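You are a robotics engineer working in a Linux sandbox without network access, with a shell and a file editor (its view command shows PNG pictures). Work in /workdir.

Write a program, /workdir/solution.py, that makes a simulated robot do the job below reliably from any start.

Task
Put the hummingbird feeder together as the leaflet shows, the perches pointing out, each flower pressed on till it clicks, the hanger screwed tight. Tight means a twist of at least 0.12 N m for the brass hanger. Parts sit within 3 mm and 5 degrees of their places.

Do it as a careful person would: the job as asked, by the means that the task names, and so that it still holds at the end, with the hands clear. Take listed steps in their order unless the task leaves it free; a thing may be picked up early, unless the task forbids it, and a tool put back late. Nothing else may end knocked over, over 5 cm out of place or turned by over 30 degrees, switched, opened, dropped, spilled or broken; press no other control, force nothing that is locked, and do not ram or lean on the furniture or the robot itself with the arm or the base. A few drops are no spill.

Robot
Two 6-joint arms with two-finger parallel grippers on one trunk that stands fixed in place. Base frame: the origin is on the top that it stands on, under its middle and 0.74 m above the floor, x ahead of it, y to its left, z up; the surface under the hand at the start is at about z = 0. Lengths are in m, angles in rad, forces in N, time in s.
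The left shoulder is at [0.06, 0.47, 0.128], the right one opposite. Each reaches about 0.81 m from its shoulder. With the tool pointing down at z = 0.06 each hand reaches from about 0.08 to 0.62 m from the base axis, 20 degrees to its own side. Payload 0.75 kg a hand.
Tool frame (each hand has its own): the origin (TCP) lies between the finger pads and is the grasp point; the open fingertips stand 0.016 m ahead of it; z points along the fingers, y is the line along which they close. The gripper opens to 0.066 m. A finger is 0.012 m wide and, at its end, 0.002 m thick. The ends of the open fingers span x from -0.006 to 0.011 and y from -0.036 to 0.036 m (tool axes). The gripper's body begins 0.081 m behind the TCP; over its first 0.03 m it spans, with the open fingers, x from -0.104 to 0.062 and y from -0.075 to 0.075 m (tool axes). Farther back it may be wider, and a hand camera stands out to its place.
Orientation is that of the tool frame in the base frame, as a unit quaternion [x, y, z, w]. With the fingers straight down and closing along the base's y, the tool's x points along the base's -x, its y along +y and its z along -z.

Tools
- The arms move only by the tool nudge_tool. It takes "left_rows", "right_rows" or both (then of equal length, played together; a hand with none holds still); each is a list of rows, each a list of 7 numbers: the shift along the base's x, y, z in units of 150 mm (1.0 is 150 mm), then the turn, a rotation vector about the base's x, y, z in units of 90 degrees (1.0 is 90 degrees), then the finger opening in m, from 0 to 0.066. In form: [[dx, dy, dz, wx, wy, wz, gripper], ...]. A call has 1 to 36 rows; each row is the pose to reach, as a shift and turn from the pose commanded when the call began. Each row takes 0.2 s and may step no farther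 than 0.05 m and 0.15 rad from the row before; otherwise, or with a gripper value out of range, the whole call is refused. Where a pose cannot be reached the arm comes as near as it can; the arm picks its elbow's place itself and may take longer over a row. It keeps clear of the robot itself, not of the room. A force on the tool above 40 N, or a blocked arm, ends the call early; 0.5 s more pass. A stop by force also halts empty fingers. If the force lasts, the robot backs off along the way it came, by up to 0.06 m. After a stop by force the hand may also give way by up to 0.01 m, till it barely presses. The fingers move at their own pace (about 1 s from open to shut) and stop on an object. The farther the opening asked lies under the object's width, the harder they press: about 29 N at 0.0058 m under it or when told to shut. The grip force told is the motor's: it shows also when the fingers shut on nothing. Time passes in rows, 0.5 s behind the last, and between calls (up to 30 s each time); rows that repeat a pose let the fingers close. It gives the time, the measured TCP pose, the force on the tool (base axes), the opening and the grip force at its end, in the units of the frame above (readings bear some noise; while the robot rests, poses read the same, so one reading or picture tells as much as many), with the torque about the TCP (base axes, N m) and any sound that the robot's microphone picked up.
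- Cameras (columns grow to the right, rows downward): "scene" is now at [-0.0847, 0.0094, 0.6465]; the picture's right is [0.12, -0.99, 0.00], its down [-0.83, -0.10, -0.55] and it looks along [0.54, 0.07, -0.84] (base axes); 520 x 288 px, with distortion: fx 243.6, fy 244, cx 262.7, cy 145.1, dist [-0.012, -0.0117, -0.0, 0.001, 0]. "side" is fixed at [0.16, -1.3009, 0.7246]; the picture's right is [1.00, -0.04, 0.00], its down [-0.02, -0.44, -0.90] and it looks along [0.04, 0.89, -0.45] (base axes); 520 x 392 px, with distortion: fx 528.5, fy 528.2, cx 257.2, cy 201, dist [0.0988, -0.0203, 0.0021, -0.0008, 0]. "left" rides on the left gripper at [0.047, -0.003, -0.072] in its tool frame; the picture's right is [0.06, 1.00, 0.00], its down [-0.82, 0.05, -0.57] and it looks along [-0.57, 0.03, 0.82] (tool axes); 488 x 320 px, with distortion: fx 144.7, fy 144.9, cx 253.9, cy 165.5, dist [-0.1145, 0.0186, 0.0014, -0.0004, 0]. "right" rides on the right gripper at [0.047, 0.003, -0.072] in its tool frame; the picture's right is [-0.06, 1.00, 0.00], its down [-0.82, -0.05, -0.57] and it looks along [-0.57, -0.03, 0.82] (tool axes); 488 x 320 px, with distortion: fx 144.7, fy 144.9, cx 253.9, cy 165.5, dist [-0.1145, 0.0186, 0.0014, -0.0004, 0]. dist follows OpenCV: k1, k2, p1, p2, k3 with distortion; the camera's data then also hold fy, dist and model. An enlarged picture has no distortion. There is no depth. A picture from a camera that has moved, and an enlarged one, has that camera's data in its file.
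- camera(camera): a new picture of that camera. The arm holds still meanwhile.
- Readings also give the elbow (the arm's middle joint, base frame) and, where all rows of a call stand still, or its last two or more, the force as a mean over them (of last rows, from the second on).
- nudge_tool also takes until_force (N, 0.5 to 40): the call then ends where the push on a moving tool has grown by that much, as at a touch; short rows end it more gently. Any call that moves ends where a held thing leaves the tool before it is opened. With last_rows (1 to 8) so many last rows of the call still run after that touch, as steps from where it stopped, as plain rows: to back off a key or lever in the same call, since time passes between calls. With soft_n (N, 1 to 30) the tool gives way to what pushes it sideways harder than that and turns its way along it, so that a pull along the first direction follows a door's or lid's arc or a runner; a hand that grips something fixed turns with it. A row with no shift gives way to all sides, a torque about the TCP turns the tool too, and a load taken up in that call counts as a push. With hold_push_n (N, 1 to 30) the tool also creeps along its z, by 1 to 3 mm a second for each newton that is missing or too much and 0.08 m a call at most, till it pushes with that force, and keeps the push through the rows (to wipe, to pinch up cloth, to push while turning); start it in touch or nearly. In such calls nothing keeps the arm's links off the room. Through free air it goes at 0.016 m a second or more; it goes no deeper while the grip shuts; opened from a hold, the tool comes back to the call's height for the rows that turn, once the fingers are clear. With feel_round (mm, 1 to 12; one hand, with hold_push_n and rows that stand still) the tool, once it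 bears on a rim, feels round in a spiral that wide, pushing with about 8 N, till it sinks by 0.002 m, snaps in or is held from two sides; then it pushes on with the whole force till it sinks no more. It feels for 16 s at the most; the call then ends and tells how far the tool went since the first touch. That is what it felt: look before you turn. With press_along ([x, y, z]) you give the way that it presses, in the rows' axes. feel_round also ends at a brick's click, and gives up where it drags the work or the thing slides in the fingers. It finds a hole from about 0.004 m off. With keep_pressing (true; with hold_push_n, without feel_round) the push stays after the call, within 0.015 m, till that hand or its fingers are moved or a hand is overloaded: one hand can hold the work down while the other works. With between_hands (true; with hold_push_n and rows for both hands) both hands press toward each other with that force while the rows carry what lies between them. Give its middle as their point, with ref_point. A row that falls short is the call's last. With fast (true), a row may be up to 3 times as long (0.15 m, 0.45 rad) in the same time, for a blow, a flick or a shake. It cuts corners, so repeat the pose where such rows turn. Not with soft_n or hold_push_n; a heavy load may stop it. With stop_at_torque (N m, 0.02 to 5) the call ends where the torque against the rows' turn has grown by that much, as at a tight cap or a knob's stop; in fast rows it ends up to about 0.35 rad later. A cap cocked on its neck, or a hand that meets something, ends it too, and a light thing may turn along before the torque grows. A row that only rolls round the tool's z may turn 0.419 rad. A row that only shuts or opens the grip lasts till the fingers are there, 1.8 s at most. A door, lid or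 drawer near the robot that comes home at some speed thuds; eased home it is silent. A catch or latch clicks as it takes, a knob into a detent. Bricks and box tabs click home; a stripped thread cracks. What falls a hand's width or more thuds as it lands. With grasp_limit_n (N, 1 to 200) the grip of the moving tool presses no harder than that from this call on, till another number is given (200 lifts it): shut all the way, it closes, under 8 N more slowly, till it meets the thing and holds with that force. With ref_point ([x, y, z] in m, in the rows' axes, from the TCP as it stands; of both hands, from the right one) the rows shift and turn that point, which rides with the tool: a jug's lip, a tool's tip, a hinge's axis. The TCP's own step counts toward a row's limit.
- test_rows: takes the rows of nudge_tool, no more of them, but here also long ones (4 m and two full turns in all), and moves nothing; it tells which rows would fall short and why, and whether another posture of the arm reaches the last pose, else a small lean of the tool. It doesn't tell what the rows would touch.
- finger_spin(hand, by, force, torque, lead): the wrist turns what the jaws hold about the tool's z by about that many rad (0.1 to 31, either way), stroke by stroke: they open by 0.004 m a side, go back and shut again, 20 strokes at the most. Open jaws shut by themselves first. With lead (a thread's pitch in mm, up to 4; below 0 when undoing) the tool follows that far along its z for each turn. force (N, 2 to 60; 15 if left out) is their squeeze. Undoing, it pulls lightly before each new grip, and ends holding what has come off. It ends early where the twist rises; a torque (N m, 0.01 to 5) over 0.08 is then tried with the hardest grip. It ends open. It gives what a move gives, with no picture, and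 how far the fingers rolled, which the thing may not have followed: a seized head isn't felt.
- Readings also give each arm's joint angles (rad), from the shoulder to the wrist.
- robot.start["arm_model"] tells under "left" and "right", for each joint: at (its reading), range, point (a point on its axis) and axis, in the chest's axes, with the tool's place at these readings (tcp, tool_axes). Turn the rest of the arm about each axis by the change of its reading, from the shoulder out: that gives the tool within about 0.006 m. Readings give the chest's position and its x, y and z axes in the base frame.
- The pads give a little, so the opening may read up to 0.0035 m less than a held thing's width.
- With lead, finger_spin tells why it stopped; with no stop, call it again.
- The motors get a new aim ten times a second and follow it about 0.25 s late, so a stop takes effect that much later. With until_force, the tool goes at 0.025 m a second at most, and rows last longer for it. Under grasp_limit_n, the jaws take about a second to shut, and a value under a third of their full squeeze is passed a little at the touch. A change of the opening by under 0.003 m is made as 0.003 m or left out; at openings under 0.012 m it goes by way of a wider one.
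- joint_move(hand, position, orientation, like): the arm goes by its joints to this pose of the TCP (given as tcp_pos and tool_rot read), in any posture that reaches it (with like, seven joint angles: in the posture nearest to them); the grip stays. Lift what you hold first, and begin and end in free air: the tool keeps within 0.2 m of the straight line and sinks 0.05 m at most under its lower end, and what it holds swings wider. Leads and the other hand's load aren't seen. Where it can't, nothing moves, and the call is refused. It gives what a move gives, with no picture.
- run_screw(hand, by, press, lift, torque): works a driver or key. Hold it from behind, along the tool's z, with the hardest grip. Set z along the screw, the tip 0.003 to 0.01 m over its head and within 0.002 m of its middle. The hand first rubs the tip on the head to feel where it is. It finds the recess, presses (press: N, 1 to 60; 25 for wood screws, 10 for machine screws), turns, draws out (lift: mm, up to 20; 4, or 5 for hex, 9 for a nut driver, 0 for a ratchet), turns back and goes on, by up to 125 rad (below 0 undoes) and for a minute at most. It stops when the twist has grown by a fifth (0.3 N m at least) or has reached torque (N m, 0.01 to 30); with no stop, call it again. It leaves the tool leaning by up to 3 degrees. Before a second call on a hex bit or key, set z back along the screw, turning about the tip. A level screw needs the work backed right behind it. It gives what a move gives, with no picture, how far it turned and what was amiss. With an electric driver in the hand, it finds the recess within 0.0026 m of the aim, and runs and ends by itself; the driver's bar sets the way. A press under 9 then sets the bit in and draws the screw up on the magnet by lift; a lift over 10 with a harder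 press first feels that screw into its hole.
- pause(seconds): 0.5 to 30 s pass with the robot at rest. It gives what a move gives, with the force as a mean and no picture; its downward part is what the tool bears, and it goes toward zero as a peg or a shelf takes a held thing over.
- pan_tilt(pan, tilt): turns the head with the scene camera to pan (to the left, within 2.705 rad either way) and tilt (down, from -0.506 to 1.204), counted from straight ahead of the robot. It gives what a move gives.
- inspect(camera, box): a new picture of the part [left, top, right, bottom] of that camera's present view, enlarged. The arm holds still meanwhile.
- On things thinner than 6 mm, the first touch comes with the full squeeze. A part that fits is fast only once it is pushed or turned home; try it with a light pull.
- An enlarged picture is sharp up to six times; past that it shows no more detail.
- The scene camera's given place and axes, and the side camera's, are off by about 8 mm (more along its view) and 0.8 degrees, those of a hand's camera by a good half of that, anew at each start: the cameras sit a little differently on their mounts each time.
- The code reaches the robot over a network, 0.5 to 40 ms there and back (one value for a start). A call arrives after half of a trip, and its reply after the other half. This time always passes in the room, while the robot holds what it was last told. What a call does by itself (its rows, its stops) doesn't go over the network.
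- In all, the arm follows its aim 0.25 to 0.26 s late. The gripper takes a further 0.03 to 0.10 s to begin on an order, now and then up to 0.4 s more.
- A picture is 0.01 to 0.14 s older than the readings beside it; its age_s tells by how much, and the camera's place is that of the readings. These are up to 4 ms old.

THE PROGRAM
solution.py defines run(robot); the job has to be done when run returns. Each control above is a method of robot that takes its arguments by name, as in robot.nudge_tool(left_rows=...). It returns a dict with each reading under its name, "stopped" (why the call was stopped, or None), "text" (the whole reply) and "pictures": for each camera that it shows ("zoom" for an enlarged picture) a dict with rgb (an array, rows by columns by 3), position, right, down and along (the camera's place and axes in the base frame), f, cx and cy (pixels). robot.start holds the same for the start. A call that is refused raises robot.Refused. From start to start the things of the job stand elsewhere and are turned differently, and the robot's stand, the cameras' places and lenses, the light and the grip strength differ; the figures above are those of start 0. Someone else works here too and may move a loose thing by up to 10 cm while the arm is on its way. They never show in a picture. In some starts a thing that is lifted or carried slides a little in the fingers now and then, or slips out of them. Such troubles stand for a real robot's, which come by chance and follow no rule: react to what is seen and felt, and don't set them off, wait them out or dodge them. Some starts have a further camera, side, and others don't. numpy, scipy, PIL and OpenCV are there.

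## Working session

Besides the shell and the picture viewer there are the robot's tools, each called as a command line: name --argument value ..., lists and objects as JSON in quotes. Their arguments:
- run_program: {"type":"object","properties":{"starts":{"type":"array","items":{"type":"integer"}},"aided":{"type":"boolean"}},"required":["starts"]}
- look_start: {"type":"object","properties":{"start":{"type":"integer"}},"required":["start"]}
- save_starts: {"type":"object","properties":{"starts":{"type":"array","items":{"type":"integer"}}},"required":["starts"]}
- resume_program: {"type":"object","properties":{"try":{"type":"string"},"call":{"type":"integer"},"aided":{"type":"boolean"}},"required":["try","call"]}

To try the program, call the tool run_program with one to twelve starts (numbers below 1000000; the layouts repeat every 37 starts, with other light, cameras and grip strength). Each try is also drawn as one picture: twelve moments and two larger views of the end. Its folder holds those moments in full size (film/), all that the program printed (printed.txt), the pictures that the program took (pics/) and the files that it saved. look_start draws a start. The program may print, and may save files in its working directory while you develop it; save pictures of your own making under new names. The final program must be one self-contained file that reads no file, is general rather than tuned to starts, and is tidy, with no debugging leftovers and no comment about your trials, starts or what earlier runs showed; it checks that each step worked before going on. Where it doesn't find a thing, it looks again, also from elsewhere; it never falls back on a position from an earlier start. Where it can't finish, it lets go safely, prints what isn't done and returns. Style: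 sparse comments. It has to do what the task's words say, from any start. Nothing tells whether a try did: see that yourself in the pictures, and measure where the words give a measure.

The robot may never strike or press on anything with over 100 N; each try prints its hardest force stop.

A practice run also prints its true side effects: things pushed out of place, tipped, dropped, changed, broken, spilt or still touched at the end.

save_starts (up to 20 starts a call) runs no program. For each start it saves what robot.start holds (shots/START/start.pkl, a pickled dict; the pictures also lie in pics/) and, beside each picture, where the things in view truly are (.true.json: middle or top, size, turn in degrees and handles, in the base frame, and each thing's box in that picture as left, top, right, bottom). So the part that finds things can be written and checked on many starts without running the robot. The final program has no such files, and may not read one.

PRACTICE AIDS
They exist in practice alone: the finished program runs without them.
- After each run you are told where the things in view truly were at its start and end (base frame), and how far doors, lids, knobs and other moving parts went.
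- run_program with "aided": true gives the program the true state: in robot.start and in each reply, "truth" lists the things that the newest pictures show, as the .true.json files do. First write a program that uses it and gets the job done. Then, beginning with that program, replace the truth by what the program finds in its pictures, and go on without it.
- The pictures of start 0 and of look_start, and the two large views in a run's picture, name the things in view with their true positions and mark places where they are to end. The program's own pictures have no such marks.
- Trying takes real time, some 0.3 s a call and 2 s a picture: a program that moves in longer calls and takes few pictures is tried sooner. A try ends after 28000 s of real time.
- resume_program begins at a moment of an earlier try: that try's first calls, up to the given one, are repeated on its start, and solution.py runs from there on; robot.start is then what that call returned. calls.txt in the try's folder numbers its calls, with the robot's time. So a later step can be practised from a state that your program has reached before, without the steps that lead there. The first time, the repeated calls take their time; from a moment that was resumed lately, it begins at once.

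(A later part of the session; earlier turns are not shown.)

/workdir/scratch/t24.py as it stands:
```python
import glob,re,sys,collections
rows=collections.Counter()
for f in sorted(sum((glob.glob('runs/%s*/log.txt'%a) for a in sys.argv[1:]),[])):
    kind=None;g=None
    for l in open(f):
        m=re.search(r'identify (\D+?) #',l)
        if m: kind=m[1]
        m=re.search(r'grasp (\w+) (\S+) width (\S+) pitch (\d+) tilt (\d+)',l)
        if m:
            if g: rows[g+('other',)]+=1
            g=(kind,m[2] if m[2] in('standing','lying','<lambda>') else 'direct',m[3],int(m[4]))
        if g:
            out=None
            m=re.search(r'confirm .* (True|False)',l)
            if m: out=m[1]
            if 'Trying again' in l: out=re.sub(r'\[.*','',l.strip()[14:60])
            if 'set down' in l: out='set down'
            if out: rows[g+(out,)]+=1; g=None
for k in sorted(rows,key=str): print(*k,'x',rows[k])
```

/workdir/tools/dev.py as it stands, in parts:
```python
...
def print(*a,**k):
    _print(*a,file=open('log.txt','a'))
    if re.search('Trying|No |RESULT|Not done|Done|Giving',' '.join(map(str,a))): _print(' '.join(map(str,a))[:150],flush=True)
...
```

```bash
cd /workdir; cat src/j_job.py
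```

```text
class Job:
    def __init__(self, robot):
        self.robot, self.arms = robot, [Arm(robot, "left"), Arm(robot, "right")]
        self.basin, self.placed, self.doubts, self.cloth = None, [], [], NOTHING
        self.leads, self.blanks, self.fumbles = [], [], []
        self.troubles, self.searches, self.unsure = 0, 0, None
        self.site, self.moves, self.asides, self.hemmed = None, 0, 0, []
        self.hanger_free, self.silent = False, 0
        self.tilts, self.rounds, self.tugs = [], 0, [0] * 4
        self.mishaps = (Trouble, robot.Refused, ValueError, cv2.error)

    # What is known of the feeder.

    def feeder(self, loose=()):
        """The model of all that is together, but for the kinds named."""
        model = BASIN.model
        for kind, goal in self.placed:
            model = model if kind in loose else model.plus(kind.model, goal)
        return model

    def mounted(self, kinds, basin):
        return [(kind.model, basin @ goal) for kind, goal in self.placed if kind in kinds]

    def solid(self, base=BASIN.points):
        parts = [apply(goal, kind.bounds.points() if kind is HANGER else kind.points) for kind, goal in self.placed]
        return NOTHING if self.basin is None else apply(self.basin, np.vstack([base] + parts))

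    def tall(self):
        P = self.solid()
        return np.vstack([P[P[:, 2] > 32][::2], self.cloth])

    def free_seats(self, kind):
        taken = [goal[:3, 3] for other, goal in self.placed if other is kind]
        return [seat for seat in kind.seats if all(norm(seat[:3, 3] - p) > 20 for p in taken)]

    def missing(self):
        return [kind for kind in STEPS if self.free_seats(kind)]

    def snaps(self):
        return sum(arm.snaps for arm in self.arms)

    def roomy(self, arm, T):
        return arm.lowest(T) > 44 and arm.room(T, self.tall()) > 12 and arm.admits(T)

    def use(self, arm):
        for other in self.arms:
            if other is not arm:
                other.park(self.tall())
        return arm

    def arm_for(self, point):
        arms = sorted((arm for arm in self.arms if arm.known), key=lambda arm: norm(flat(point) - arm.shoulder))
        change = self.troubles % 3 == 2 and norm(flat(point) - arms[-1].shoulder) < 540
        return self.use(arms[-1] if change else arms[0])

    # Looking.

    def fit_feeder(self, pic, at=None):
        """The basin's fit in a picture, near its known pose or about a point."""
        model = self.feeder([GASKET])
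        if at is None:
            return follow_basin(pic.behind(*self.mounted([GASKET], self.basin)), model, self.basin)
        return search_basin(pic, model, at, 0 if self.basin is None else bearing(self.basin[:, 0]))

    def watch(self, pic, basin):
        """Note the seats of loosely sitting parts that a picture should show and does not."""
        for kind, goal in self.placed:
            rest = [(other.model, basin @ at) for other, at in self.placed if at is not goal]
            if kind in (PERCH, MOAT) and presence(pic.behind((BASIN.model, basin), *rest), kind, basin @ goal) < 0.75:
                self.doubts.append(goal)

    def feeder_spots(self, top):
        return top.spots(BASIN if self.free_seats(COVER) else COVER, 3)

    def scene_picture(self, P):
        return enlarged(self.robot, "scene", self.eye, self.eye.pixels(P))

    def survey(self):
        """Look over the table with the arms out of the way."""
        self.use(None)
        self.pics = [self.scene_picture([(x + a, y + b, 15) for a in (0, 290) for b in (0, 580)])
                     for x in (20, 270) for y in (-560, 0)]
        self.top, self.seen = TopView(self.pics, *TABLE), self.basin
        self.cloth = flat(self.top.P[::10, ::10][self.top.cloth[::10, ::10] > 0]) + (CLOTH_HEIGHT - 12) * Z
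        for at in self.feeder_spots(self.top) + ([] if self.basin is None else [apply(self.basin, BASIN.mark)]):
            fit = self.fit_feeder(self.scene_picture(ball(at, 140)), at)
            if fit.score > 0.5:
                self.seen = fit.W
                self.watch(fit.pics[0], fit.W)
                if self.basin is None or norm(flat(fit.W[:3, 3] - self.basin[:3, 3])) > 30:
                    self.basin = pose(flat(fit.W[:3, 3]), rot(Z * bearing(fit.W[:, 0])))
                return

    def sweep(self):
        """Pictures of the table from the hands' cameras, for what the head cannot see."""
        for x, y in ((150, 290), (380, 300), (300, 60), (380, -200), (150, -230)):
            at = np.array([x, y, 15.0])
            arm = self.arm_for(at)
            arm.opening = 66
            arm.travel(arm.facing(at, 340, bearing(arm.shoulder - at)), self.tall())
            yield arm.picture(ball(at, 190)), at

    def loose_spots(self, kind, pics, low, high, basin):
        alike = [other for other in STEPS if {other.colour, kind.colour} in ({kind.colour}, {"yellow", "brass"})]
        rod = [(BASIN.model, basin)] if kind.colour in ("yellow", "brass") and self.free_seats(COVER) else []
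        return TopView([pic.behind(*self.mounted(alike, basin), *rod) for pic in pics], low, high).spots(kind)

    def places(self, kind):
        """Where to look for a loose part: first where one was seen, then anew, then from elsewhere."""
        def fresh(spots):
            return [at for at in spots if all(other is not kind or norm(at - p) > 14 for other, p in self.blanks)]

        while self.leads:
            yield self.leads.pop(0)
        self.survey()
        self.leads = fresh(self.loose_spots(kind, self.pics, *TABLE, self.seen))
        self.leads.sort(key=lambda at: sum(norm(flat(at - T[:3, 3])) < 30 for _, T in self.fumbles) // 2
                        + (norm(flat(at - self.seen[:3, 3])) < 115))
        while self.leads:
            yield self.leads.pop(0)
        for pic, at in self.sweep():
            yield from fresh(self.loose_spots(kind, [pic], at - 210, at + 210, self.basin))[:3]
        self.blanks = []

    def study(self, arm, kind, at):
        """A close look at a place. Gives the fit of a part of this kind, or None."""
        arm.opening, reach = 66, kind.radius + 45
        yaw = bearing(arm.shoulder - at) + (0, 35, -35)[self.searches % 3] * DEG
        arm.travel(arm.facing(at, 185 + 0.8 * kind.radius, yaw), self.tall())
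        pic = arm.picture(ball(at, reach))
        spots = self.loose_spots(kind, [pic], at - reach - 20, at + reach + 20, self.basin)
        for spot in sorted(spots[:3], key=lambda spot: norm(spot - at))[:2]:
            on_feeder = norm(flat(spot - self.basin[:3, 3])) < 110
            guessed = guesses(pic, kind, spot, (5, 22, 38, 60) if on_feeder else (5,))
            if guessed:
                other = self.second_look(arm, pic, apply(guessed[0][0], kind.mark), kind.radius + 22)
                fit = identify([pic, other], kind, guessed)
                if fit is not None and all(norm(apply(W, kind.mark) - apply(fit.W, kind.mark)) > 13
                                           for _, W in self.mounted([kind], self.basin)):
                    return fit

    def second_look(self, arm, pic, point, radius):
        """Another picture of a point, from well to one side of the first."""
        sight = pic.place[:3, 3] - point
        for yaw, tilt in ((0, 28), (50, 22), (-50, 22), (0, -33), (100, 15), (-100, 15), (0, 45), (60, -30), (-60, -30)):
            T = arm.facing(point, norm(sight), camera_side(pic.tool) + yaw * DEG, tilt * DEG)
            if angle(sight, (T @ arm.mount)[:3, 3] - point) > 22 * DEG and self.roomy(arm, T):
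                arm.travel(T, self.tall())
                break
        return arm.picture(ball(point, radius))

    def find(self, kind):
        for at in self.places(kind):
            arm = self.arm_for(at)
            fit = self.study(arm, kind, at)
            if fit is not None:
                self.searches = 0
                return arm, fit
            self.blanks.append((kind, at))
        self.searches += 1
        raise Trouble(f"no {kind.name} is in sight")

    def locate(self, arm, pic):
        """Take the basin's pose from a picture; if it is not there, search in a wider one."""
        fit = self.fit_feeder(pic)
        if fit.score < 0.6:
            middle = apply(self.basin, BASIN.mark)
            wide = arm.picture(ball(middle, 240)).behind(*pic.hidden[1:2] if arm.load else ())
            spots = self.feeder_spots(TopView([wide], middle - 220, middle + 220))
            fit = max([fit] + [self.fit_feeder(wide, at) for at in [middle] + spots[:2]], key=worth)
            if fit.score < 0.6:
                raise Trouble("the basin is not where it was")
        self.basin = fit.W
        self.watch(fit.pics[0], fit.W)
        return fit

    def check_load(self, arm):
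        load = arm.load
        if abs(arm.gap - load.hold.width + 1) > 4:
            raise Trouble(f"the {load.kind.name} has left the fingers")
        pic = arm.picture(ball(apply(arm.tool @ load.H, load.kind.mark), min(load.kind.radius, 76) + 4))
        fit = fit_load(pic, load)
        if fit.score < 0.55:
            raise Trouble(f"the {load.kind.name} sits badly in the fingers")
        load.H = inv(pic.tool) @ fit.W

    def seat_of(self, kind, W, seats):
        """The pose on one of these seats that a part has, in the basin's axes, or None."""
        for seat in seats:
            off, spin = difference(self.basin @ seat, W), bearing((inv(self.basin @ seat) @ W)[:, 0])
            keyed = abs(wrap(spin, 2 * np.pi / kind.spins)) < {PERCH: 10, COVER: 3.6}.get(kind, 180) * DEG
            lean = angle(W[:3, 2], self.basin[:3, 2])
            level = off[2] + kind.radius * lean < 5.5 if kind.wide else lean < 8 * DEG
            if norm(off[:2]) < 2.8 and abs(off[2]) < 5 and keyed and level:
                return seat if kind is PERCH else seat @ turn(Z * spin)

    def seat_picture(self, arm, kind, goal, T):
        """A picture of a seat from the tool pose T. The basin's pose is taken from it, too."""
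        arm.opening = 66
        arm.travel(T, self.tall())
        pic = arm.picture(ball(apply(self.basin @ goal, kind.mark), kind.radius + 40))
        self.locate(arm, pic.behind((kind.model, self.basin @ goal)))
        return pic.behind((self.feeder([PERCH]), self.basin))

    def inspect(self, arm, kind, goal, turned=0):
        """Look at a seat. Gives the pose of the part on it, or None."""
        T = arm.facing(apply(self.basin @ goal, kind.mark), 150 + 0.8 * kind.radius, camera_side(arm.tool) + turned * DEG)
        pic = self.seat_picture(arm, kind, goal, T)
        fit = max((follow_part(pic, kind, self.basin @ goal @ turn(Z * a * DEG))
                   for a in range(0, 180, 30 if kind is HANGER else 180)), key=worth)
        seat = min(kind.seats, key=lambda seat: norm(seat[:3, 3] - goal[:3, 3]))
        return self.seat_of(kind, fit.W, [seat]) if fit.score > 0.55 else None

    def confirm(self, kind, arm=None):
        """Count the part on the seat last worked on, if it sits well. Else that is the next place to look at."""
        goal, snaps = self.unsure
        point = apply(self.basin @ goal, kind.mark)
        if arm is None or kind is HANGER or kind is FLOWER and self.snaps() == snaps:
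            arm = self.arm_for(point)
        found = self.inspect(arm, kind, goal)
        for _ in range(2):
            if found is not None and kind is FLOWER and self.snaps() == snaps and not self.press_flower(arm, found):
                found = self.inspect(arm, kind, goal)
        if found is not None and kind is HANGER:
            self.tighten(arm, found)
        self.unsure = None
        if found is None:
            print(f"No {kind.name} sits well on the seat.")
            self.leads = [point]
            return False
        self.placed.append((kind, found))
        self.leads = self.leads if self.free_seats(kind) else []
        self.silent += kind is FLOWER and self.snaps() == snaps
        return True

    # Handling.

    def choose(self, arm, kind, fit, aims):
        """The best grasp and the aim that it serves. `aims` gives a penalty for each."""
        def like(T, others, degrees):
            return sum(norm(T[:3, 3] - V[:3, 3]) < 15 and norm(twist(T, V)[3:]) < degrees * DEG for V in others)

        solid, barred, serves, options = self.solid(NOTHING) if kind is BASIN else self.solid(), [], {}, []
        for cost, number, grasp in possible_grasps(arm, self.top, fit.pics[0], kind, fit.W):
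            T = grasp.tool(fit.W)
            failed = [V for hold, V in self.fumbles if hold is grasp.hold and norm(T[:3, 3] - V[:3, 3]) < 25]
            cost += 1.5 * like(T, failed, 25) + 2.5 * sum(abs(T[:3, 1] @ V[:3, 1]) > 0.9 for V in failed)
            options += [(cost + penalty, (aim, number), grasp) for aim, penalty in aims.items()]
        for _, use, grasp in sorted(options, key=lambda option: option[0]):
            T = grasp.tool(fit.W)
            if serves.get(use) is False or like(T, barred, 14) or arm.joints_for(T) is None:
                continue
            arm.opening, off = grasp.opening, backed(T, grasp.stand_off())
            if use not in serves:
                serves[use] = use[0](arm, grasp) is not None
            if serves[use] and gripper(grasp.opening).distance(apply(inv(T), solid)) > 0.5:
                if np.isfinite(arm.strain(off, 3)) and arm.admits(off, T):
                    return grasp, use[0]
                barred.append(T)
        point = apply(fit.W, kind.mark)
        if not kind.wide and kind is not BASIN and point[2] < 20 and 70 < norm(flat(point - self.basin[:3, 3])) < 115:
            self.site, self.hemmed = None, [flat(point)]
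        raise Trouble(f"there is no way to take the {kind.name}")

    def clasp(self, arm, grasp, W, squeeze):
        """Close the fingers on a part where it is. Gives its pose, as seen from close by, and the grasp."""
        kind, T = grasp.kind, grasp.tool(W)
        arm.opening, back = grasp.opening, grasp.stand_off()
        arm.travel(backed(T, back), np.vstack([self.tall(), apply(W, kind.points[::4])]))
        pic = arm.picture(ball(apply(W, kind.mark), kind.radius + 8))
        fit = self.fit_feeder(pic) if kind is BASIN else follow_part(pic.behind(*self.mounted([COVER], self.basin)), kind, W)
        if fit.score < (0.6 if kind.wide else 0.5):
            raise Trouble(f"the {kind.name} is not where it was")
        if kind is not PERCH:
            moved = pose(fit.W[:3, 3], align(W[:3, 2], fit.W[:3, 2]) @ W[:3, :3])
            grasp = Grasp(kind, grasp.hold, grasp.H @ inv(moved) @ fit.W)
        T = grasp.tool(fit.W)
        arm.move(arm.within_reach(backed(T, back - 9)), backed(T, 14), step=20)
        arm.settle(backed(T, 14), 0.8, 3)
        arm.move(T, step=5, free=False)
        if arm.miss(T) @ T[:3, 2] > 2:
            arm.move(backed(T, -1), free=False)
            if arm.miss(T) @ T[:3, 2] > grasp.hold.depth + 1.5:
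                self.rake(arm, Surroundings(pic, kind, fit.W), T)
                raise Trouble(f"the fingers do not get round the {kind.name}")
< truncated lines 286-412 >
...which holds the feeder still."""
        def above(height, roll):
            p = apply(self.basin, goal[:3, 3] * Z + height * Z) + TIPS[2] * Z
            q = arm.joints_for(downward(p, bearing(arm.shoulder - p)))
            if q is None:
                raise Trouble("the hanger is out of reach")
            return arm.chain.forward(np.r_[q[:5], sense * roll] + arm.offsets)

        def first_roll(ring, loose):
            """Closing jaws turn a ring that stands askew, so they may meet it askew only while it is loose."""
            lead = (ring - bearing(above(20, -2.85)[:, 0])) % np.pi
            return -2.85 + (np.pi - lead + 0.1) * (lead > (1.15 if loose else 0.15))

        def stroke(first, step):
            """The wrist's angle at which the hanger held against it, or None."""
            for to in [first, *np.linspace(first, 2.85, int((2.85 - first) / step) + 2)]:
                twists.append(arm.roll(sense * to, 18))
                idle = np.clip(max(twists[:10]), 0.08, 0.16)
                if twists[-1] > idle + 0.2 or min(twists[-5:]) > idle + 0.12:
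                    return to

        sense, twists, held = -np.sign(arm.chain.links(arm.q)[2][5, 2]), [], None
        roll, arm.opening = first_roll(bearing((self.basin @ goal)[:, 0]), False), 46
        arm.travel(above(92, roll), self.tall())
        arm.settle(above(92, roll), 1.5)
        try:
            for count in range(14):
                arm.move(above(23, roll), step=15)
                pic = arm.picture(ball(apply(self.basin, 30 * Z), 95))
                self.locate(arm, pic.behind((HANGER.bounds, self.basin @ goal)))
                arm.settle(above(20, roll), 0.6)
                arm.grip(HANGER.squeeze)
                arm.move(above(12, roll), step=3, free=False)
                # It counts as tight only if it holds again at once under a fresh grip.
                before, held = held, stroke(roll, 0.36 if held is None else 0.13)
                for push in (8, 0):
                    arm.roll(arm.q[5] - sense * 0.03, push)
                if before is not None and held is not None and held < roll + 1.3:
                    return
                roll = first_roll(bearing(arm.tool[:, 0]) + 0.3, count < 3 and held is None)
                self.unhand(arm, 46)
                arm.move(above(23, sense * arm.q[5]), step=5, free=False)
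            raise Trouble("the hanger does not get tight")
        finally:
            self.unhand(arm, 46)
            arm.move(raised(arm.tool, 85), step=15, free=False)

    def insert(self, arm):
        """Bring the load onto a free seat, still gripped. Gives the tool's pose for that seat."""
        kind = arm.load.kind
        for _ in range(2 if kind is COVER else 4):
            goal = self.goal_for(arm, arm.load, slack=4)
            if goal is None:
                break
            planned = self.basin @ goal @ inv(arm.load.H)
            arm.travel(raised(planned, kind.clear) if kind is COVER else self.vantage(arm, planned), self.tall())
            self.check_load(arm)
            if kind is not COVER:
                near = apply(self.basin, goal[:3, 3] * [0.5, 0.5, 0] + 30 * Z)
                self.locate(arm, arm.picture(ball(near, 95)).behind((kind.model, arm.tool @ arm.load.H)))
            T = self.basin @ goal @ inv(arm.load.H)
            if norm(twist(planned, T)[:3]) > 15 or norm(twist(planned, T)[3:]) > 8 * DEG:
                continue
            arm.travel(raised(T, kind.clear), self.tall())
            if kind is GASKET:
                arm.settle(raised(T, kind.clear), 1.0, 2)
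            if kind is COVER and not self.lower(arm, T, ROD_TOP - goal[2, 3] - 7, feel=False):
                break
            self.unsure = (goal, self.snaps())
            if self.lower(arm, T, kind.entry, feel=kind is not GASKET) or self.snaps() > self.unsure[1]:
                return T
            stuck = arm.tool
            arm.move(raised(stuck, kind.clear + arm.miss(T)[2]), step=9, free=False)
            if kind is HANGER and self.came_along(arm, arm.tool @ inv(stuck)):
                return T
        raise Trouble(f"the {kind.name} does not go onto its seat")

    def came_along(self, arm, lift):
        """Whether the feeder has risen with the load, as it does once the thread has taken."""
        pic = arm.picture(ball(apply(self.basin, 45 * Z), 105)).behind((arm.load.kind.model, arm.tool @ arm.load.H))
        fit = max((follow_basin(pic, self.feeder([GASKET]), W) for W in (self.basin, lift @ self.basin)), key=worth)
        return fit.score > 0.5 and fit.W[2, 3] > self.basin[2, 3] + 14

    def fit_one(self):
        """One go at putting the next part on. If it lies badly for that, it is only laid out better."""
        kind = self.missing()[0]
        if self.unsure and not kind.wide:
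            self.survey()
            if self.confirm(kind):
                return
        self.unsure = None
        self.site_basin()
        arm, fit = self.find(kind)
        seated = self.seat_of(kind, fit.W, self.free_seats(kind))
        if seated is not None:
            self.unsure = (seated, self.snaps())
            if self.confirm(kind, arm):
                return
        aside = {self.standing: 4.5, self.lying: 6}
        aims = {functools.partial(self.goal_for, slack=18): 0, self.goal_for: 1.5}
        if kind is COVER and norm(flat(fit.W[:3, 3] - self.basin[:3, 3])) < 100:
            aims = {}
        # The held cover hides the feeder, so the look at the gasket is also the last one at where that stands.
        elif not self.review(arm, GASKET if kind is COVER else None):
            return
        grasp, aim = self.choose(arm, kind, fit, {**aims, **aside})
        self.pick(arm, grasp, fit.W)
        if aim in aside:
            self.check_load(arm)
            return self.put_aside(arm, aside)
        self.asides = 0
        self.seat(arm, self.insert(arm))
        self.release(arm, 88 if kind is HANGER else 38, 6 if kind is MOAT else 10)
        self.confirm(kind, arm)

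    def perch_ways(self, seat):
        """Arms that get at the perch on a seat, each with a pose that shows it from its side and a grasp on its flanks."""
        W = self.basin @ seat
        point = apply(W, 12 * X + 6 * Z)
        arms = sorted(self.arms, key=lambda arm: norm(point - arm.shoulder) * (arm.parked + 5))
        flanks = [(hold, G) for hold, G, _ in sorted(grips(PERCH), key=lambda grip: grip[2]) if abs(G[1, 1]) > 0.9]
        for by_stem, arm, (hold, G) in itertools.product((False, True), arms, flanks):
            q, grasp = arm.joints_for(W @ G), Grasp(PERCH, hold, inv(G))
            if q is None or by_stem != (hold.point[0] > 0):
                continue
            self.use(arm).opening = grasp.opening
            if all(placement(arm, grasp, self.basin, [seat @ turn(Y * droop * DEG)], self.solid(), 9) is not None
                   for droop in (5, 0)):
                arm.opening, views = 66, []
                for tilt, yaw, side in itertools.product((30, 15, -45), (90, 120, 60), (1, -1)):
                    T = arm.facing(point, 165, bearing(W[:, 0]) + side * yaw * DEG, tilt * DEG)
                    if np.isfinite(arm.strain(T, 5)):
                        views.append((abs(arm.joints_for(T)[5] - q[5]) + abs(yaw - 90) / 20 + abs(tilt - 30) / 20, T))
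                view = next((T for _, T in sorted(views, key=lambda view: view[0]) if self.roomy(arm, T)), None)
                if view is not None:
                    yield arm, view, grasp

    def straighten(self, arm, grasp, W, level):
        """Swing a drooping perch's foot outward, gently, or the other perches are shaken down again."""
        W, _ = self.clasp(arm, grasp, W, 5)
        swing, H = difference(W, pose(W[:3, 3], (level @ turn(-Y * DEG))[:3, :3]))[3:], inv(W) @ arm.tool
        way = [W @ swung(pose(X * share), swing * share, 14 * Z) @ H for share in np.linspace(0.1, 1, 8)]
        arm.move(*way, free=False)
        # The jaws open while they still pull it outward and down, for it would droop anew if it fell or slid back.
        for down in (1.5, 2.5, 3.5):
            arm.move(pose(unit(flat(W[:3, 0])) * 1.5 - Z * down) @ arm.tool, step=0.7, free=False)
            if arm.miss(way[-1])[2] > 0.3:
                break
        arm.opening = 24
        arm.send([arm.aim] * 2)
        arm.move(arm.within_reach(backed(arm.tool, 38)), step=13, free=False)

    def level_one(self):
        """Check the next perch, which may droop as far as its socket's play allows. A hard case is tried another way."""
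        number, tilts, self.tilts = self.rounds % 4, self.tilts, []
        seat, self.rounds = PERCH.seats[number], self.rounds + 1
        ways = list(itertools.islice(self.perch_ways(seat), 1 + self.tugs[number] // 2 % 3))
        if not ways:
            raise Trouble("a perch is out of reach")
        arm, view, grasp = ways[-1]
        self.tugs[number] += 1
        fit = fit_droop(self.seat_picture(self.use(arm), PERCH, seat, view), self.basin @ seat)
        tilt = norm(difference(self.basin @ seat, fit.W)[3:]) / DEG
        if fit.score < 0.6 or self.seat_of(PERCH, fit.W, [seat]) is None:
            self.doubts.append(seat)
            self.review(arm, None)
        elif tilt < 3.4:
            self.tilts, self.tugs[number] = tilts + [tilt], 0
        else:
            self.straighten(arm, grasp, fit.W, self.basin @ seat)

    def recover(self):
        """Put down what a hand still holds and get both hands clear."""
        for arm in self.arms:
            with contextlib.suppress(*self.mishaps):
                if arm.load and arm.gap > 3:
                    arm.move(arm.within_reach(raised(arm.tool, arm.load.kind.clear)), free=False, step=15)
                    with contextlib.suppress(*self.mishaps):
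                        self.survey()
                    self.put_aside(arm, [self.standing, self.lying])
            with contextlib.suppress(*self.mishaps):
                if arm.load or not arm.parked and arm.lowest(arm.tool) < 130:
                    self.release(arm)

    def persist(self, done, action, tries):
        for _ in range(tries):
            if done():
                return
            try:
                action()
            except self.mishaps as trouble:
                print("Trying again:", trouble)
                self.troubles, self.leads = self.troubles + 1, []
                self.recover()
        if not done():
            raise Trouble("too many attempts have failed")

    # The steps.

    def learn_arm(self):
        """Calibrate one more arm, the nearer to the basin first."""
        if any(arm.known for arm in self.arms):
            self.site_basin()
        self.basin = None
        self.survey()
        if self.basin is None:
            raise Trouble("the basin is not in sight")
        arm = min((arm for arm in self.arms if not arm.known), key=lambda arm: norm(self.basin[:3, 3] - arm.shoulder))
        self.basin = calibrate(self.use(arm), self.basin)

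    def site_basin(self):
        """Carry the basin to a better place, if there is one."""
        stayed = self.site is not None and norm(flat(self.basin[:3, 3] - self.site)) < 25
        if stayed or self.moves == 7 or not self.free_seats(MOAT):
            return
        self.survey()
        rest = TopView([pic.behind(*self.mounted(STEPS, self.seen)) for pic in self.pics], *TABLE)
        site, self.hemmed = basin_site(self.arms, rest, self.seen, bool(self.free_seats(PERCH)), self.hemmed), []
        if site is not None:
            self.moves += 1
            arm, middle = self.arm_for(self.basin[:3, 3]), apply(self.basin, BASIN.mark)
            arm.travel(arm.facing(middle, 260, bearing(arm.shoulder - middle)), self.tall())
            fit = self.locate(arm, arm.picture(ball(middle, 120)))
            grasp, _ = self.choose(arm, BASIN, fit, {lambda arm, grasp: arm.joints_for(raised(site @ inv(grasp.H), 45)): 0})
            self.pick(arm, grasp, fit.W)
            T = site @ inv(arm.load.H)
            arm.move(raised(arm.tool, 12), raised(T, 38), step=20)
            self.basin = self.touch_down(arm, T)
        self.site = self.basin[:3, 3]

    def free_hanger(self):
        """Lay the hanger elsewhere if it touches a part that is needed before it."""
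        arm, fit = self.find(HANGER)
        pic, near = fit.pics[0], (apply(fit.W, HANGER.points)[:, None] + ball(0, 4)).reshape(-1, 3)
        others = np.max([tint(pic, kind.colour) for kind in (PERCH, GASKET, MOAT)], 0)
        self.hanger_free = (sample(others, pic.pixels(near)[None, ::3]) > 0.6).mean() < 0.002
        if not self.hanger_free:
            self.pick(arm, self.choose(arm, HANGER, fit, {self.lying: 0})[0], fit.W)
            self.check_load(arm)
            self.put_aside(arm, [self.lying])

    def prepare(self):
        self.use(None)
        self.robot.pan_tilt(pan=0.0, tilt=1.05)
        self.eye = Picture(self.robot.camera(camera="scene")["pictures"]["scene"])
        self.persist(lambda: all(arm.known for arm in self.arms), self.learn_arm, 9)
        with contextlib.suppress(Trouble):
            self.persist(lambda: self.hanger_free, self.free_hanger, 3)

    def assemble(self):
        self.leads = []
        self.persist(lambda: not self.missing(), self.fit_one, 50)
        # Work on the feeder shakes the perches, so they come last. All four must be seen level with no touch between.
        self.persist(lambda: len(self.tilts) == 4, lambda: self.fit_one() if self.missing() else self.level_one(), 40)

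    def review(self, arm, kind):
        """Whether the parts of a kind, and those in doubt, are still on. One that has come off no longer counts."""
        count = len(self.placed)
        for entry in [entry for entry in self.placed if entry[0] is kind or any(entry[1] is at for at in self.doubts)]:
            self.placed = [other for other in self.placed if other is not entry]
            try:
                if self.inspect(self.use(arm), *entry) is None and self.inspect(arm, *entry, turned=35) is None:
                    print(f"A {entry[0].name} is off its seat.")
                    entry, self.leads = None, []
            finally:
                self.placed += [entry] if entry else []
        self.doubts = []
        return len(self.placed) == count

    def finish(self):
        self.recover()
        for arm in self.arms:
            with contextlib.suppress(*self.mishaps):
                arm.park(self.tall())
        missing = [f"{len(self.free_seats(kind))} {kind.name}" for kind in self.missing()]
        if len(self.tilts) < 4:
            missing.append("the perches' levelling")
        if self.silent:
            missing.append(f"{self.silent} flower not heard to click")
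        if missing:
            print("Not done: " + ", ".join(missing))
        else:
            print(f"Done: the flowers clicked, the hanger is tight, the perches are within {max(self.tilts):.1f} degrees.")
```

run_program --starts '[33,34,27,3,5,22]' --aided true

```text
start 33: the program ran to its end; ended at 1317 s after 1052 calls; force stops 0; side effects: none; picture: runs/055_start33/film.png
truly, at the start (base frame, m): nectar basin middle [0.333, 0.032, 0.047], turned 18.0 degrees; feeder perch middle [0.193, 0.243, 0.018], turned 90.0 degrees; feeder perch middle [0.193, 0.333, 0.018], turned 90.0 degrees; feeder perch middle [0.268, 0.243, 0.018], turned 90.0 degrees; feeder perch middle [0.268, 0.333, 0.018], turned 90.0 degrees; basin gasket middle [0.391, 0.264, 0.015], turned -90.0 degrees; feeder cover middle [0.38, -0.2, 0.027], turned -90.0 degrees; bee guard middle [0.276, -0.145, 0.023], turned -41.0 degrees; bee guard middle [0.374, -0.076, 0.006], turned -123.0 degrees; bee guard middle [0.322, -0.084, 0.013], turned -10.0 degrees; bee guard middle [0.28, -0.212, 0.023], turned -152.0 degrees; ant moat middle [0.255, 0.4, 0.023], turned -95.0 degrees; feeder flower middle [0.145, -0.139, 0.011], turned 89.0 degrees; feeder flower middle [0.1, -0.07, 0.011], turned 71.0 degrees; feeder flower middle [0.115, -0.262, 0.011], turned 108.0 degrees; feeder flower middle [0.148, -0.336, 0.011], turned 57.0 degrees
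truly, at the end (base frame, m): nectar basin middle [0.204, 0.046, 0.047], turned 11.0 degrees; feeder perch middle [0.259, 0.125, 0.016], turned 55.0 degrees; feeder perch middle [0.15, -0.034, 0.016], turned -124.0 degrees; feeder perch middle [0.284, -0.009, 0.016], turned -34.0 degrees; feeder perch middle [0.124, 0.1, 0.016], turned 146.0 degrees; basin gasket middle [0.204, 0.046, 0.027], turned -94.0 degrees; feeder cover middle [0.204, 0.046, 0.043], turned -79.0 degrees; bee guard middle [0.179, 0.008, 0.042], turned 73.0 degrees; bee guard middle [0.23, 0.083, 0.042], turned 164.0 degrees; bee guard middle [0.167, 0.071, 0.042], turned -169.0 degrees; bee guard middle [0.242, 0.02, 0.042], turned 154.0 degrees; ant moat middle [0.205, 0.046, 0.073], turned -96.0 degrees; feeder flower middle [0.242, 0.02, 0.048], turned -17.0 degrees; feeder flower middle [0.178, 0.008, 0.048], turned -139.0 degrees; feeder flower middle [0.166, 0.072, 0.048], turned -169.0 degrees; feeder flower middle [0.23, 0.084, 0.048], turned -136.0 degrees
Trying again: the cover is not where it was
Trying again: the right arm cannot reach [185. -10.  69.]
No bee guard sits well on the seat.
Done: the flowers clicked, the hanger is tight, the perches are within 3.3 degrees.
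RESULT real 2115 s

start 34: the program ran to its end; ended at 1313 s after 1060 calls; force stops 0; side effects: none; picture: runs/055_start34/film.png
truly, at the start (base frame, m): nectar basin middle [0.341, 0.112, 0.047], turned 168.0 degrees; feeder perch middle [0.208, 0.454, 0.018], turned 67.0 degrees; feeder perch middle [0.272, 0.352, 0.018], turned -67.0 degrees; feeder perch middle [0.267, 0.249, 0.018], turned 161.0 degrees; feeder perch middle [0.197, 0.322, 0.018], turned -109.0 degrees; basin gasket middle [0.391, 0.314, 0.015], turned -90.0 degrees; feeder cover middle [0.38, -0.15, 0.027], turned -90.0 degrees; bee guard middle [0.431, -0.034, 0.012], turned -21.0 degrees; bee guard middle [0.328, -0.055, 0.023], turned -178.0 degrees; bee guard middle [0.262, -0.203, 0.017], turned 5.0 degrees; bee guard middle [0.253, -0.111, 0.023], turned 9.0 degrees; ant moat middle [0.355, 0.432, 0.023], turned -90.0 degrees; feeder flower middle [0.115, -0.072, 0.011], turned -137.0 degrees; feeder flower middle [0.197, -0.121, 0.021], turned -90.0 degrees; feeder flower middle [0.128, -0.149, 0.011], turned 120.0 degrees; feeder flower middle [0.25, -0.273, 0.011], turned 54.0 degrees
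truly, at the end (base frame, m): nectar basin middle [0.201, 0.085, 0.047], turned -179.0 degrees; feeder perch middle [0.268, 0.155, 0.016], turned 45.0 degrees; feeder perch middle [0.131, 0.153, 0.016], turned 137.0 degrees; feeder perch middle [0.133, 0.016, 0.016], turned -134.0 degrees; feeder perch middle [0.27, 0.018, 0.016], turned -44.0 degrees; basin gasket middle [0.201, 0.085, 0.027], turned -91.0 degrees; feeder cover middle [0.2, 0.085, 0.043], turned -89.0 degrees; bee guard middle [0.168, 0.117, 0.042], turned 43.0 degrees; bee guard middle [0.233, 0.054, 0.042], turned 73.0 degrees; bee guard middle [0.233, 0.118, 0.042], turned -162.0 degrees; bee guard middle [0.169, 0.053, 0.042], turned 130.0 degrees; ant moat middle [0.2, 0.086, 0.073], turned -91.0 degrees; feeder flower middle [0.234, 0.053, 0.048], turned 103.0 degrees; feeder flower middle [0.169, 0.052, 0.048], turned 70.0 degrees; feeder flower middle [0.233, 0.118, 0.048], turned 121.0 degrees; feeder flower middle [0.168, 0.117, 0.048], turned 171.0 degrees
Trying again: the bee guard sits badly in the fingers
Done: the flowers clicked, the hanger is tight, the perches are within 2.6 degrees.
RESULT real 2103 s

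start 27: the program ran to its end; ended at 1363 s after 1062 calls; force stops 0; side effects: none; picture: runs/055_start27/film.png
truly, at the start (base frame, m): nectar basin middle [0.28, 0.01, 0.047], turned 58.0 degrees; feeder perch middle [0.186, 0.177, 0.018], turned -108.0 degrees; feeder perch middle [0.151, 0.291, 0.015], turned 107.0 degrees; feeder perch middle [0.268, 0.193, 0.018], turned 90.0 degrees; feeder perch middle [0.382, 0.332, 0.018], turned -167.0 degrees; basin gasket middle [0.391, 0.214, 0.015], turned -90.0 degrees; feeder cover middle [0.38, -0.25, 0.027], turned -90.0 degrees; bee guard middle [0.367, -0.129, 0.007], turned 107.0 degrees; bee guard middle [0.342, -0.119, 0.007], turned -130.0 degrees; bee guard middle [0.275, -0.262, 0.023], turned -139.0 degrees; bee guard middle [0.339, -0.347, 0.023], turned 66.0 degrees; ant moat middle [0.261, 0.352, 0.023], turned -64.0 degrees; feeder flower middle [0.146, -0.054, 0.011], turned 2.0 degrees; feeder flower middle [0.115, -0.138, 0.011], turned 39.0 degrees; feeder flower middle [0.106, -0.305, 0.011], turned -48.0 degrees; feeder flower middle [0.129, -0.246, 0.011], turned 79.0 degrees
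truly, at the end (base frame, m): nectar basin middle [0.251, -0.018, 0.047], turned 13.0 degrees; feeder perch middle [0.332, -0.069, 0.016], turned -31.0 degrees; feeder perch middle [0.169, 0.034, 0.016], turned 148.0 degrees; feeder perch middle [0.302, 0.064, 0.016], turned 58.0 degrees; feeder perch middle [0.199, -0.1, 0.016], turned -122.0 degrees; basin gasket middle [0.25, -0.018, 0.027], turned 165.0 degrees; feeder cover middle [0.25, -0.018, 0.043], turned -77.0 degrees; bee guard middle [0.212, 0.007, 0.042], turned 82.0 degrees; bee guard middle [0.275, 0.021, 0.042], turned -96.0 degrees; bee guard middle [0.29, -0.042, 0.042], turned 163.0 degrees; bee guard middle [0.226, -0.057, 0.042], turned -32.0 degrees; ant moat middle [0.25, -0.018, 0.073], turned -73.0 degrees; feeder flower middle [0.275, 0.021, 0.048], turned 4.0 degrees; feeder flower middle [0.226, -0.057, 0.048], turned 166.0 degrees; feeder flower middle [0.212, 0.007, 0.048], turned -8.0 degrees; feeder flower middle [0.29, -0.042, 0.048], turned 16.0 degrees
Trying again: the cover is not where it was
Trying again: the fingers do not get round the bee guard
Trying again: the right arm cannot reach [ 352. -322.   30.]
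Done: the flowers clicked, the hanger is tight, the perches are within 1.4 degrees.
RESULT real 2083 s

start 3: the program ran to its end; ended at 1244 s after 1004 calls; force stops 0; side effects: none; picture: runs/055_start3/film.png
truly, at the start (base frame, m): nectar basin middle [0.25, 0.0, 0.047], turned -47.0 degrees; feeder perch middle [0.193, 0.193, 0.018], turned 90.0 degrees; feeder perch middle [0.193, 0.265, 0.018], turned 102.0 degrees; feeder perch middle [0.276, 0.209, 0.018], turned 54.0 degrees; feeder perch middle [0.158, 0.348, 0.016], turned -179.0 degrees; basin gasket middle [0.391, 0.214, 0.015], turned -90.0 degrees; feeder cover middle [0.38, -0.25, 0.027], turned -90.0 degrees; bee guard middle [0.336, -0.132, 0.013], turned -81.0 degrees; bee guard middle [0.238, -0.186, 0.023], turned -6.0 degrees; bee guard middle [0.387, -0.348, 0.023], turned 30.0 degrees; bee guard middle [0.285, -0.296, 0.023], turned 92.0 degrees; ant moat middle [0.349, 0.349, 0.023], turned 12.0 degrees; feeder flower middle [0.119, -0.198, 0.011], turned 95.0 degrees; feeder flower middle [0.197, -0.159, 0.021], turned 80.0 degrees; feeder flower middle [0.187, -0.329, 0.021], turned 127.0 degrees; feeder flower middle [0.17, -0.387, 0.011], turned -99.0 degrees
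truly, at the end (base frame, m): nectar basin middle [0.195, 0.001, 0.047], turned -99.0 degrees; feeder perch middle [0.139, 0.079, 0.016], turned 127.0 degrees; feeder perch middle [0.252, -0.078, 0.016], turned -53.0 degrees; feeder perch middle [0.117, -0.056, 0.016], turned -144.0 degrees; feeder perch middle [0.274, 0.057, 0.016], turned 35.0 degrees; basin gasket middle [0.195, 0.001, 0.027], turned -84.0 degrees; feeder cover middle [0.195, 0.0, 0.043], turned -100.0 degrees; bee guard middle [0.169, 0.038, 0.042], turned -131.0 degrees; bee guard middle [0.158, -0.026, 0.042], turned 128.0 degrees; bee guard middle [0.233, 0.027, 0.042], turned 30.0 degrees; bee guard middle [0.222, -0.036, 0.042], turned 21.0 degrees; ant moat middle [0.196, 0.0, 0.073], turned 1.0 degrees; feeder flower middle [0.168, 0.038, 0.048], turned 84.0 degrees; feeder flower middle [0.158, -0.026, 0.048], turned -157.0 degrees; feeder flower middle [0.222, -0.037, 0.048], turned 66.0 degrees; feeder flower middle [0.233, 0.028, 0.048], turned 164.0 degrees
Done: the flowers clicked, the hanger is tight, the perches are within 1.6 degrees.
RESULT real 1981 s

start 5: the program ran to its end; ended at 1274 s after 972 calls; force stops 0; side effects: none; picture: runs/055_start5/film.png
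truly, at the start (base frame, m): nectar basin middle [0.326, -0.006, 0.047], turned 7.0 degrees; feeder perch middle [0.174, 0.192, 0.018], turned 73.0 degrees; feeder perch middle [0.193, 0.283, 0.018], turned 90.0 degrees; feeder perch middle [0.208, 0.353, 0.018], turned 149.0 degrees; feeder perch middle [0.243, 0.181, 0.018], turned -97.0 degrees; basin gasket middle [0.391, 0.214, 0.015], turned -90.0 degrees; feeder cover middle [0.442, -0.32, 0.025], turned 176.0 degrees; bee guard middle [0.241, -0.168, 0.023], turned 24.0 degrees; bee guard middle [0.338, -0.135, 0.013], turned 152.0 degrees; bee guard middle [0.397, -0.133, 0.013], turned 126.0 degrees; bee guard middle [0.291, -0.155, 0.023], turned -37.0 degrees; ant moat middle [0.355, 0.332, 0.023], turned -90.0 degrees; feeder flower middle [0.211, -0.225, 0.021], turned -141.0 degrees; feeder flower middle [0.122, -0.095, 0.011], turned -64.0 degrees; feeder flower middle [0.137, -0.273, 0.011], turned 110.0 degrees; feeder flower middle [0.152, -0.359, 0.011], turned 9.0 degrees
truly, at the end (base frame, m): nectar basin middle [0.255, 0.0, 0.047], turned 14.0 degrees; feeder perch middle [0.338, -0.048, 0.016], turned -30.0 degrees; feeder perch middle [0.172, 0.049, 0.016], turned 150.0 degrees; feeder perch middle [0.206, -0.083, 0.016], turned -120.0 degrees; feeder perch middle [0.304, 0.084, 0.016], turned 59.0 degrees; basin gasket middle [0.255, 0.001, 0.027], turned -61.0 degrees; feeder cover middle [0.256, 0.001, 0.043], turned -166.0 degrees; bee guard middle [0.295, -0.023, 0.042], turned -26.0 degrees; bee guard middle [0.279, 0.039, 0.042], turned -167.0 degrees; bee guard middle [0.216, 0.023, 0.042], turned -93.0 degrees; bee guard middle [0.232, -0.039, 0.042], turned 124.0 degrees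; ant moat middle [0.256, 0.0, 0.073], turned -91.0 degrees; feeder flower middle [0.232, -0.039, 0.048], turned 98.0 degrees; feeder flower middle [0.216, 0.024, 0.048], turned -6.0 degrees; feeder flower middle [0.295, -0.023, 0.048], turned 90.0 degrees; feeder flower middle [0.279, 0.04, 0.048], turned -176.0 degrees
Trying again: the views of the right hand do not agree
Done: the flowers clicked, the hanger is tight, the perches are within 2.3 degrees.
RESULT real 2051 s

start 22: the program ran to its end; ended at 1322 s after 990 calls; force stops 0; side effects: none; picture: runs/055_start22/film.png
truly, at the start (base frame, m): nectar basin middle [0.343, -0.006, 0.047], turned -4.0 degrees; feeder perch middle [0.158, 0.184, 0.013], turned -76.0 degrees; feeder perch middle [0.169, 0.321, 0.018], turned 180.0 degrees; feeder perch middle [0.269, 0.211, 0.018], turned 75.0 degrees; feeder perch middle [0.302, 0.33, 0.018], turned 72.0 degrees; basin gasket middle [0.391, 0.214, 0.015], turned -90.0 degrees; feeder cover middle [0.429, -0.317, 0.026], turned -165.0 degrees; bee guard middle [0.272, -0.125, 0.013], turned 170.0 degrees; bee guard middle [0.241, -0.141, 0.023], turned -74.0 degrees; bee guard middle [0.257, -0.299, 0.023], turned -143.0 degrees; bee guard middle [0.431, -0.143, 0.023], turned -92.0 degrees; ant moat middle [0.236, 0.122, 0.018], turned 132.0 degrees; feeder flower middle [0.171, -0.06, 0.011], turned 25.0 degrees; feeder flower middle [0.125, -0.184, 0.011], turned 49.0 degrees; feeder flower middle [0.194, -0.261, 0.021], turned 22.0 degrees; feeder flower middle [0.109, -0.28, 0.011], turned -74.0 degrees
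truly, at the end (base frame, m): nectar basin middle [0.285, 0.0, 0.047], turned 20.0 degrees; feeder perch middle [0.197, 0.041, 0.016], turned 155.0 degrees; feeder perch middle [0.325, 0.088, 0.016], turned 65.0 degrees; feeder perch middle [0.243, -0.087, 0.016], turned -115.0 degrees; feeder perch middle [0.372, -0.041, 0.016], turned -25.0 degrees; basin gasket middle [0.285, 0.0, 0.027], turned -85.0 degrees; feeder cover middle [0.285, -0.001, 0.043], turned -160.0 degrees; bee guard middle [0.304, 0.041, 0.042], turned -90.0 degrees; bee guard middle [0.326, -0.02, 0.042], turned -102.0 degrees; bee guard middle [0.265, -0.042, 0.042], turned 110.0 degrees; bee guard middle [0.243, 0.019, 0.042], turned -100.0 degrees; ant moat middle [0.284, -0.001, 0.073], turned 69.0 degrees; feeder flower middle [0.265, -0.042, 0.048], turned -112.0 degrees; feeder flower middle [0.243, 0.02, 0.048], turned 68.0 degrees; feeder flower middle [0.326, -0.02, 0.048], turned -49.0 degrees; feeder flower middle [0.304, 0.042, 0.048], turned 42.0 degrees
Trying again: the views of the right hand do not agree
Done: the flowers clicked, the hanger is tight, the perches are within 2.7 degrees.
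RESULT real 2162 s
```

```bash
cd /workdir; cat scratch/endview.py; python3 scratch/t24.py 055; for s in 33 34 27 3 5 22; do grep -h "TRUTH.*perch\|HANGER" runs/055_start$s/log.txt | tail -5; echo; done
```

```text
import sys,glob,os,json,re
import numpy as np, cv2
# last picture taken during tightening (close to the basin axis), and the last scene frame
rows=[]
for run in sys.argv[1:]:
    d=glob.glob(f'/workdir/runs/{run}')[0]
    fs=sorted(glob.glob(d+'/pics/*_zoom.png'),key=lambda f:int(os.path.basename(f).split('_')[0]))
    calls=[l.split() for l in open(d+'/calls.txt')]
    # tightening = long runs of nudge calls between inspects; take the inspect before the last run >= 12
    ins=[int(c[0]) for c in calls if c[3]=='inspect']
    gaps=[(a,b) for a,b in zip(ins,ins[1:]) if b-a>=24]
    last=gaps[-1][1]
    idx=ins.index(last)
    pick=[fs[idx-1],fs[idx],fs[-3]]
    ims=[cv2.resize(cv2.imread(f),(366,240)) for f in pick]
    film=cv2.imread(sorted(glob.glob(d+'/film/*'))[-1])
    ims.append(cv2.resize(film[110:290,180:455],(366,240),interpolation=cv2.INTER_CUBIC))
    for im,f in zip(ims,pick+['end']): cv2.putText(im,run+' '+os.path.basename(f)[:5],(4,14),0,0.45,(255,255,255),1)
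    rows.append(np.hstack(ims))
cv2.imwrite('/workdir/scratch/a.png',np.vstack(rows))
ant moat direct 16 0 True x 6
bee guard direct 14.9 0 True x 15
bee guard direct 14.9 12 True x 4
bee guard direct 14.9 36 the bee guard sits badly in the fingers x 1
bee guard direct 14.9 48 True x 5
bee guard direct 14.9 48 the fingers do not get round the bee guard x 1
bee guard direct 14.9 48 the right arm cannot reach  x 2
bee guard lying 14.9 84 set down x 1
bee guard lying 8.4 84 set down x 1
cover direct 32 0 True x 5
cover direct 32 0 the cover is not where it was x 2
cover direct 32 12 True x 1
flower direct 35.4 0 True x 17
flower direct 35.4 12 True x 4
flower direct 35.4 24 True x 2
flower direct 35.4 36 True x 1
gasket <lambda> 16 0 set down x 1
gasket direct 7.3 0 True x 6
hanger direct 24 0 True x 6
hanger standing 24 48 set down x 1
hanger standing 24 60 set down x 2
perch direct 14.7 0 True x 16
perch direct 14.7 12 True x 8
None <lambda> 16 0 set down x 6
[1051  1317] TRUTH feeder perch r 96.3 at -0.8 z 16 [0.008, 0.024] yaw -1.0 tilt 0
[1051  1317] TRUTH feeder perch r 96.5 at -0.0 z 16 [0.008, 0.024] yaw 0.0 tilt 1
[1051  1317] TRUTH feeder perch r 97.1 at -0.5 z 16 [0.007, 0.025] yaw 0.0 tilt 2
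[1051  1317] TRUTH feeder perch r 96.5 at -0.0 z 16 [0.006, 0.025] yaw 0.0 tilt 4

[1059  1313] TRUTH feeder perch r 96.9 at 0.3 z 16 [0.007, 0.025] yaw -1.0 tilt 2
[1059  1313] TRUTH feeder perch r 97.6 at -0.2 z 16 [0.007, 0.024] yaw 1.0 tilt 2
[1059  1313] TRUTH feeder perch r 96.9 at -0.6 z 16 [0.008, 0.024] yaw 0.0 tilt 0
[1059  1313] TRUTH feeder perch r 96.2 at -0.2 z 16 [0.007, 0.025] yaw 0.0 tilt 3

[1061  1363] TRUTH feeder perch r 95.7 at -0.2 z 16 [0.008, 0.024] yaw 1.0 tilt 1
[1061  1363] TRUTH feeder perch r 97.1 at -0.4 z 16 [0.008, 0.024] yaw 0.0 tilt 1
[1061  1363] TRUTH feeder perch r 96.6 at 0.1 z 16 [0.008, 0.024] yaw 0.0 tilt 1
[1061  1363] TRUTH feeder perch r 97.1 at -0.4 z 16 [0.008, 0.024] yaw 0.0 tilt 0

[1003  1244] TRUTH feeder perch r 96.0 at -0.3 z 16 [0.008, 0.024] yaw 1.0 tilt 1
[1003  1244] TRUTH feeder perch r 97.4 at -0.2 z 16 [0.008, 0.024] yaw 1.0 tilt 0
[1003  1244] TRUTH feeder perch r 96.6 at 0.2 z 16 [0.008, 0.024] yaw 0.0 tilt 1
[1003  1244] TRUTH feeder perch r 96.8 at -0.7 z 16 [0.008, 0.024] yaw -1.0 tilt 1

[ 971  1274] TRUTH feeder perch r 95.9 at 1.0 z 16 [0.007, 0.025] yaw 1.0 tilt 2
[ 971  1274] TRUTH feeder perch r 96.4 at 0.4 z 16 [0.008, 0.024] yaw 1.0 tilt 0
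[ 971  1274] TRUTH feeder perch r 96.4 at 0.4 z 16 [0.008, 0.024] yaw 1.0 tilt 0
[ 971  1274] TRUTH feeder perch r 97.2 at 0.7 z 16 [0.008, 0.024] yaw 0.0 tilt 1

[ 989  1322] TRUTH feeder perch r 97.1 at 0.0 z 16 [0.007, 0.025] yaw 0.0 tilt 2
[ 989  1322] TRUTH feeder perch r 96.7 at 0.6 z 16 [0.008, 0.024] yaw 0.0 tilt 1
[ 989  1322] TRUTH feeder perch r 96.6 at -0.8 z 16 [0.007, 0.025] yaw 0.0 tilt 3
[ 989  1322] TRUTH feeder perch r 96.2 at -0.2 z 16 [0.007, 0.025] yaw 0.0 tilt 2
```

```bash
cd /workdir; ls runs/055_start33 runs/055_start33/film; cat scratch/strip.py; cat tools/rep.sh
```

```text
runs/055_start33:
calls.txt
dbg
film
film.png
log.txt
pics
printed.txt
roll.txt
solution.py

runs/055_start33/film:
00_0s.png
01_51s.png
02_87s.png
03_151s.png
04_215s.png
05_333s.png
06_463s.png
07_675s.png
08_788s.png
09_974s.png
10_1139s.png
11_1317s.png
import sys,glob,os
import numpy as np, cv2
run,t0,t1=sys.argv[1],float(sys.argv[2]),float(sys.argv[3]); cols=int(sys.argv[4]) if len(sys.argv)>4 else 6
d=glob.glob(f'/workdir/runs/{run}')[0]
fs=sorted(glob.glob(d+'/pics/*_zoom.png'),key=lambda f:int(os.path.basename(f).split('_')[0]))
calls=[l.split() for l in open(d+'/calls.txt')]
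ins=[(int(c[0]),float(c[1])) for c in calls if c[3]=='inspect']
assert len(ins)==len(fs),(len(ins),len(fs))
w=1500//cols; h=w*2//3
ims=[]
for (n,t),f in zip(ins,fs):
    if t0<=t<=t1:
        im=cv2.resize(cv2.imread(f),(w,h),interpolation=cv2.INTER_AREA); cv2.putText(im,f'{n} {t:.0f}s {os.path.basename(f)[:-9]}',(3,13),0,0.45,(0,0,0),3); cv2.putText(im,f'{n} {t:.0f}s {os.path.basename(f)[:-9]}',(3,13),0,0.45,(255,255,255),1); ims.append(im)
while len(ims)%cols: ims.append(0*ims[0])
cv2.imwrite('/workdir/scratch/a.png',np.vstack([np.hstack(ims[k:k+cols]) for k in range(0,len(ims),cols)]))
print(len(ims))
for d in /workdir/runs/$1*; do echo "== $(basename $d)"; grep -E "Trying|No |Giving|SHORT|stopped in|FELT|is off|exception|thud|crack|stroke|RAKE|DROOP|TRUTH feeder perch|slip|left the|slid" $d/log.txt | grep -v "it sank and bears" | sed -E 's/lower .* (![^!]*FELT)/lower .. \1/' | cut -c1-${2:-230}; done
```

```bash
cd /workdir; cat > scratch/boards.py <<'E'
import sys,glob,os
import numpy as np, cv2
ims=[]
for run in sys.argv[1:]:
  for d in sorted(glob.glob(f'/workdir/runs/{run}')):
    fs=sorted(glob.glob(d+'/film/*'))
    for f in (fs[1],fs[-1]):
        im=cv2.imread(f); im=cv2.resize(im[60:288,70:460],(390,228)) if im.shape[1]==520 else cv2.resize(im,(390,228))
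        cv2.putText(im,os.path.basename(d)+' '+os.path.basename(f)[:-4],(4,14),0,0.45,(255,255,255),1); ims.append(im)
while len(ims)%4: ims.append(0*ims[0])
cv2.imwrite('/workdir/scratch/a.png',np.vstack([np.hstack(ims[k:k+4]) for k in range(0,len(ims),4)]))
print(cv2.imread(f).shape)
E
python3 scratch/boards.py '055*'
```

```text
(400, 640, 3)
```

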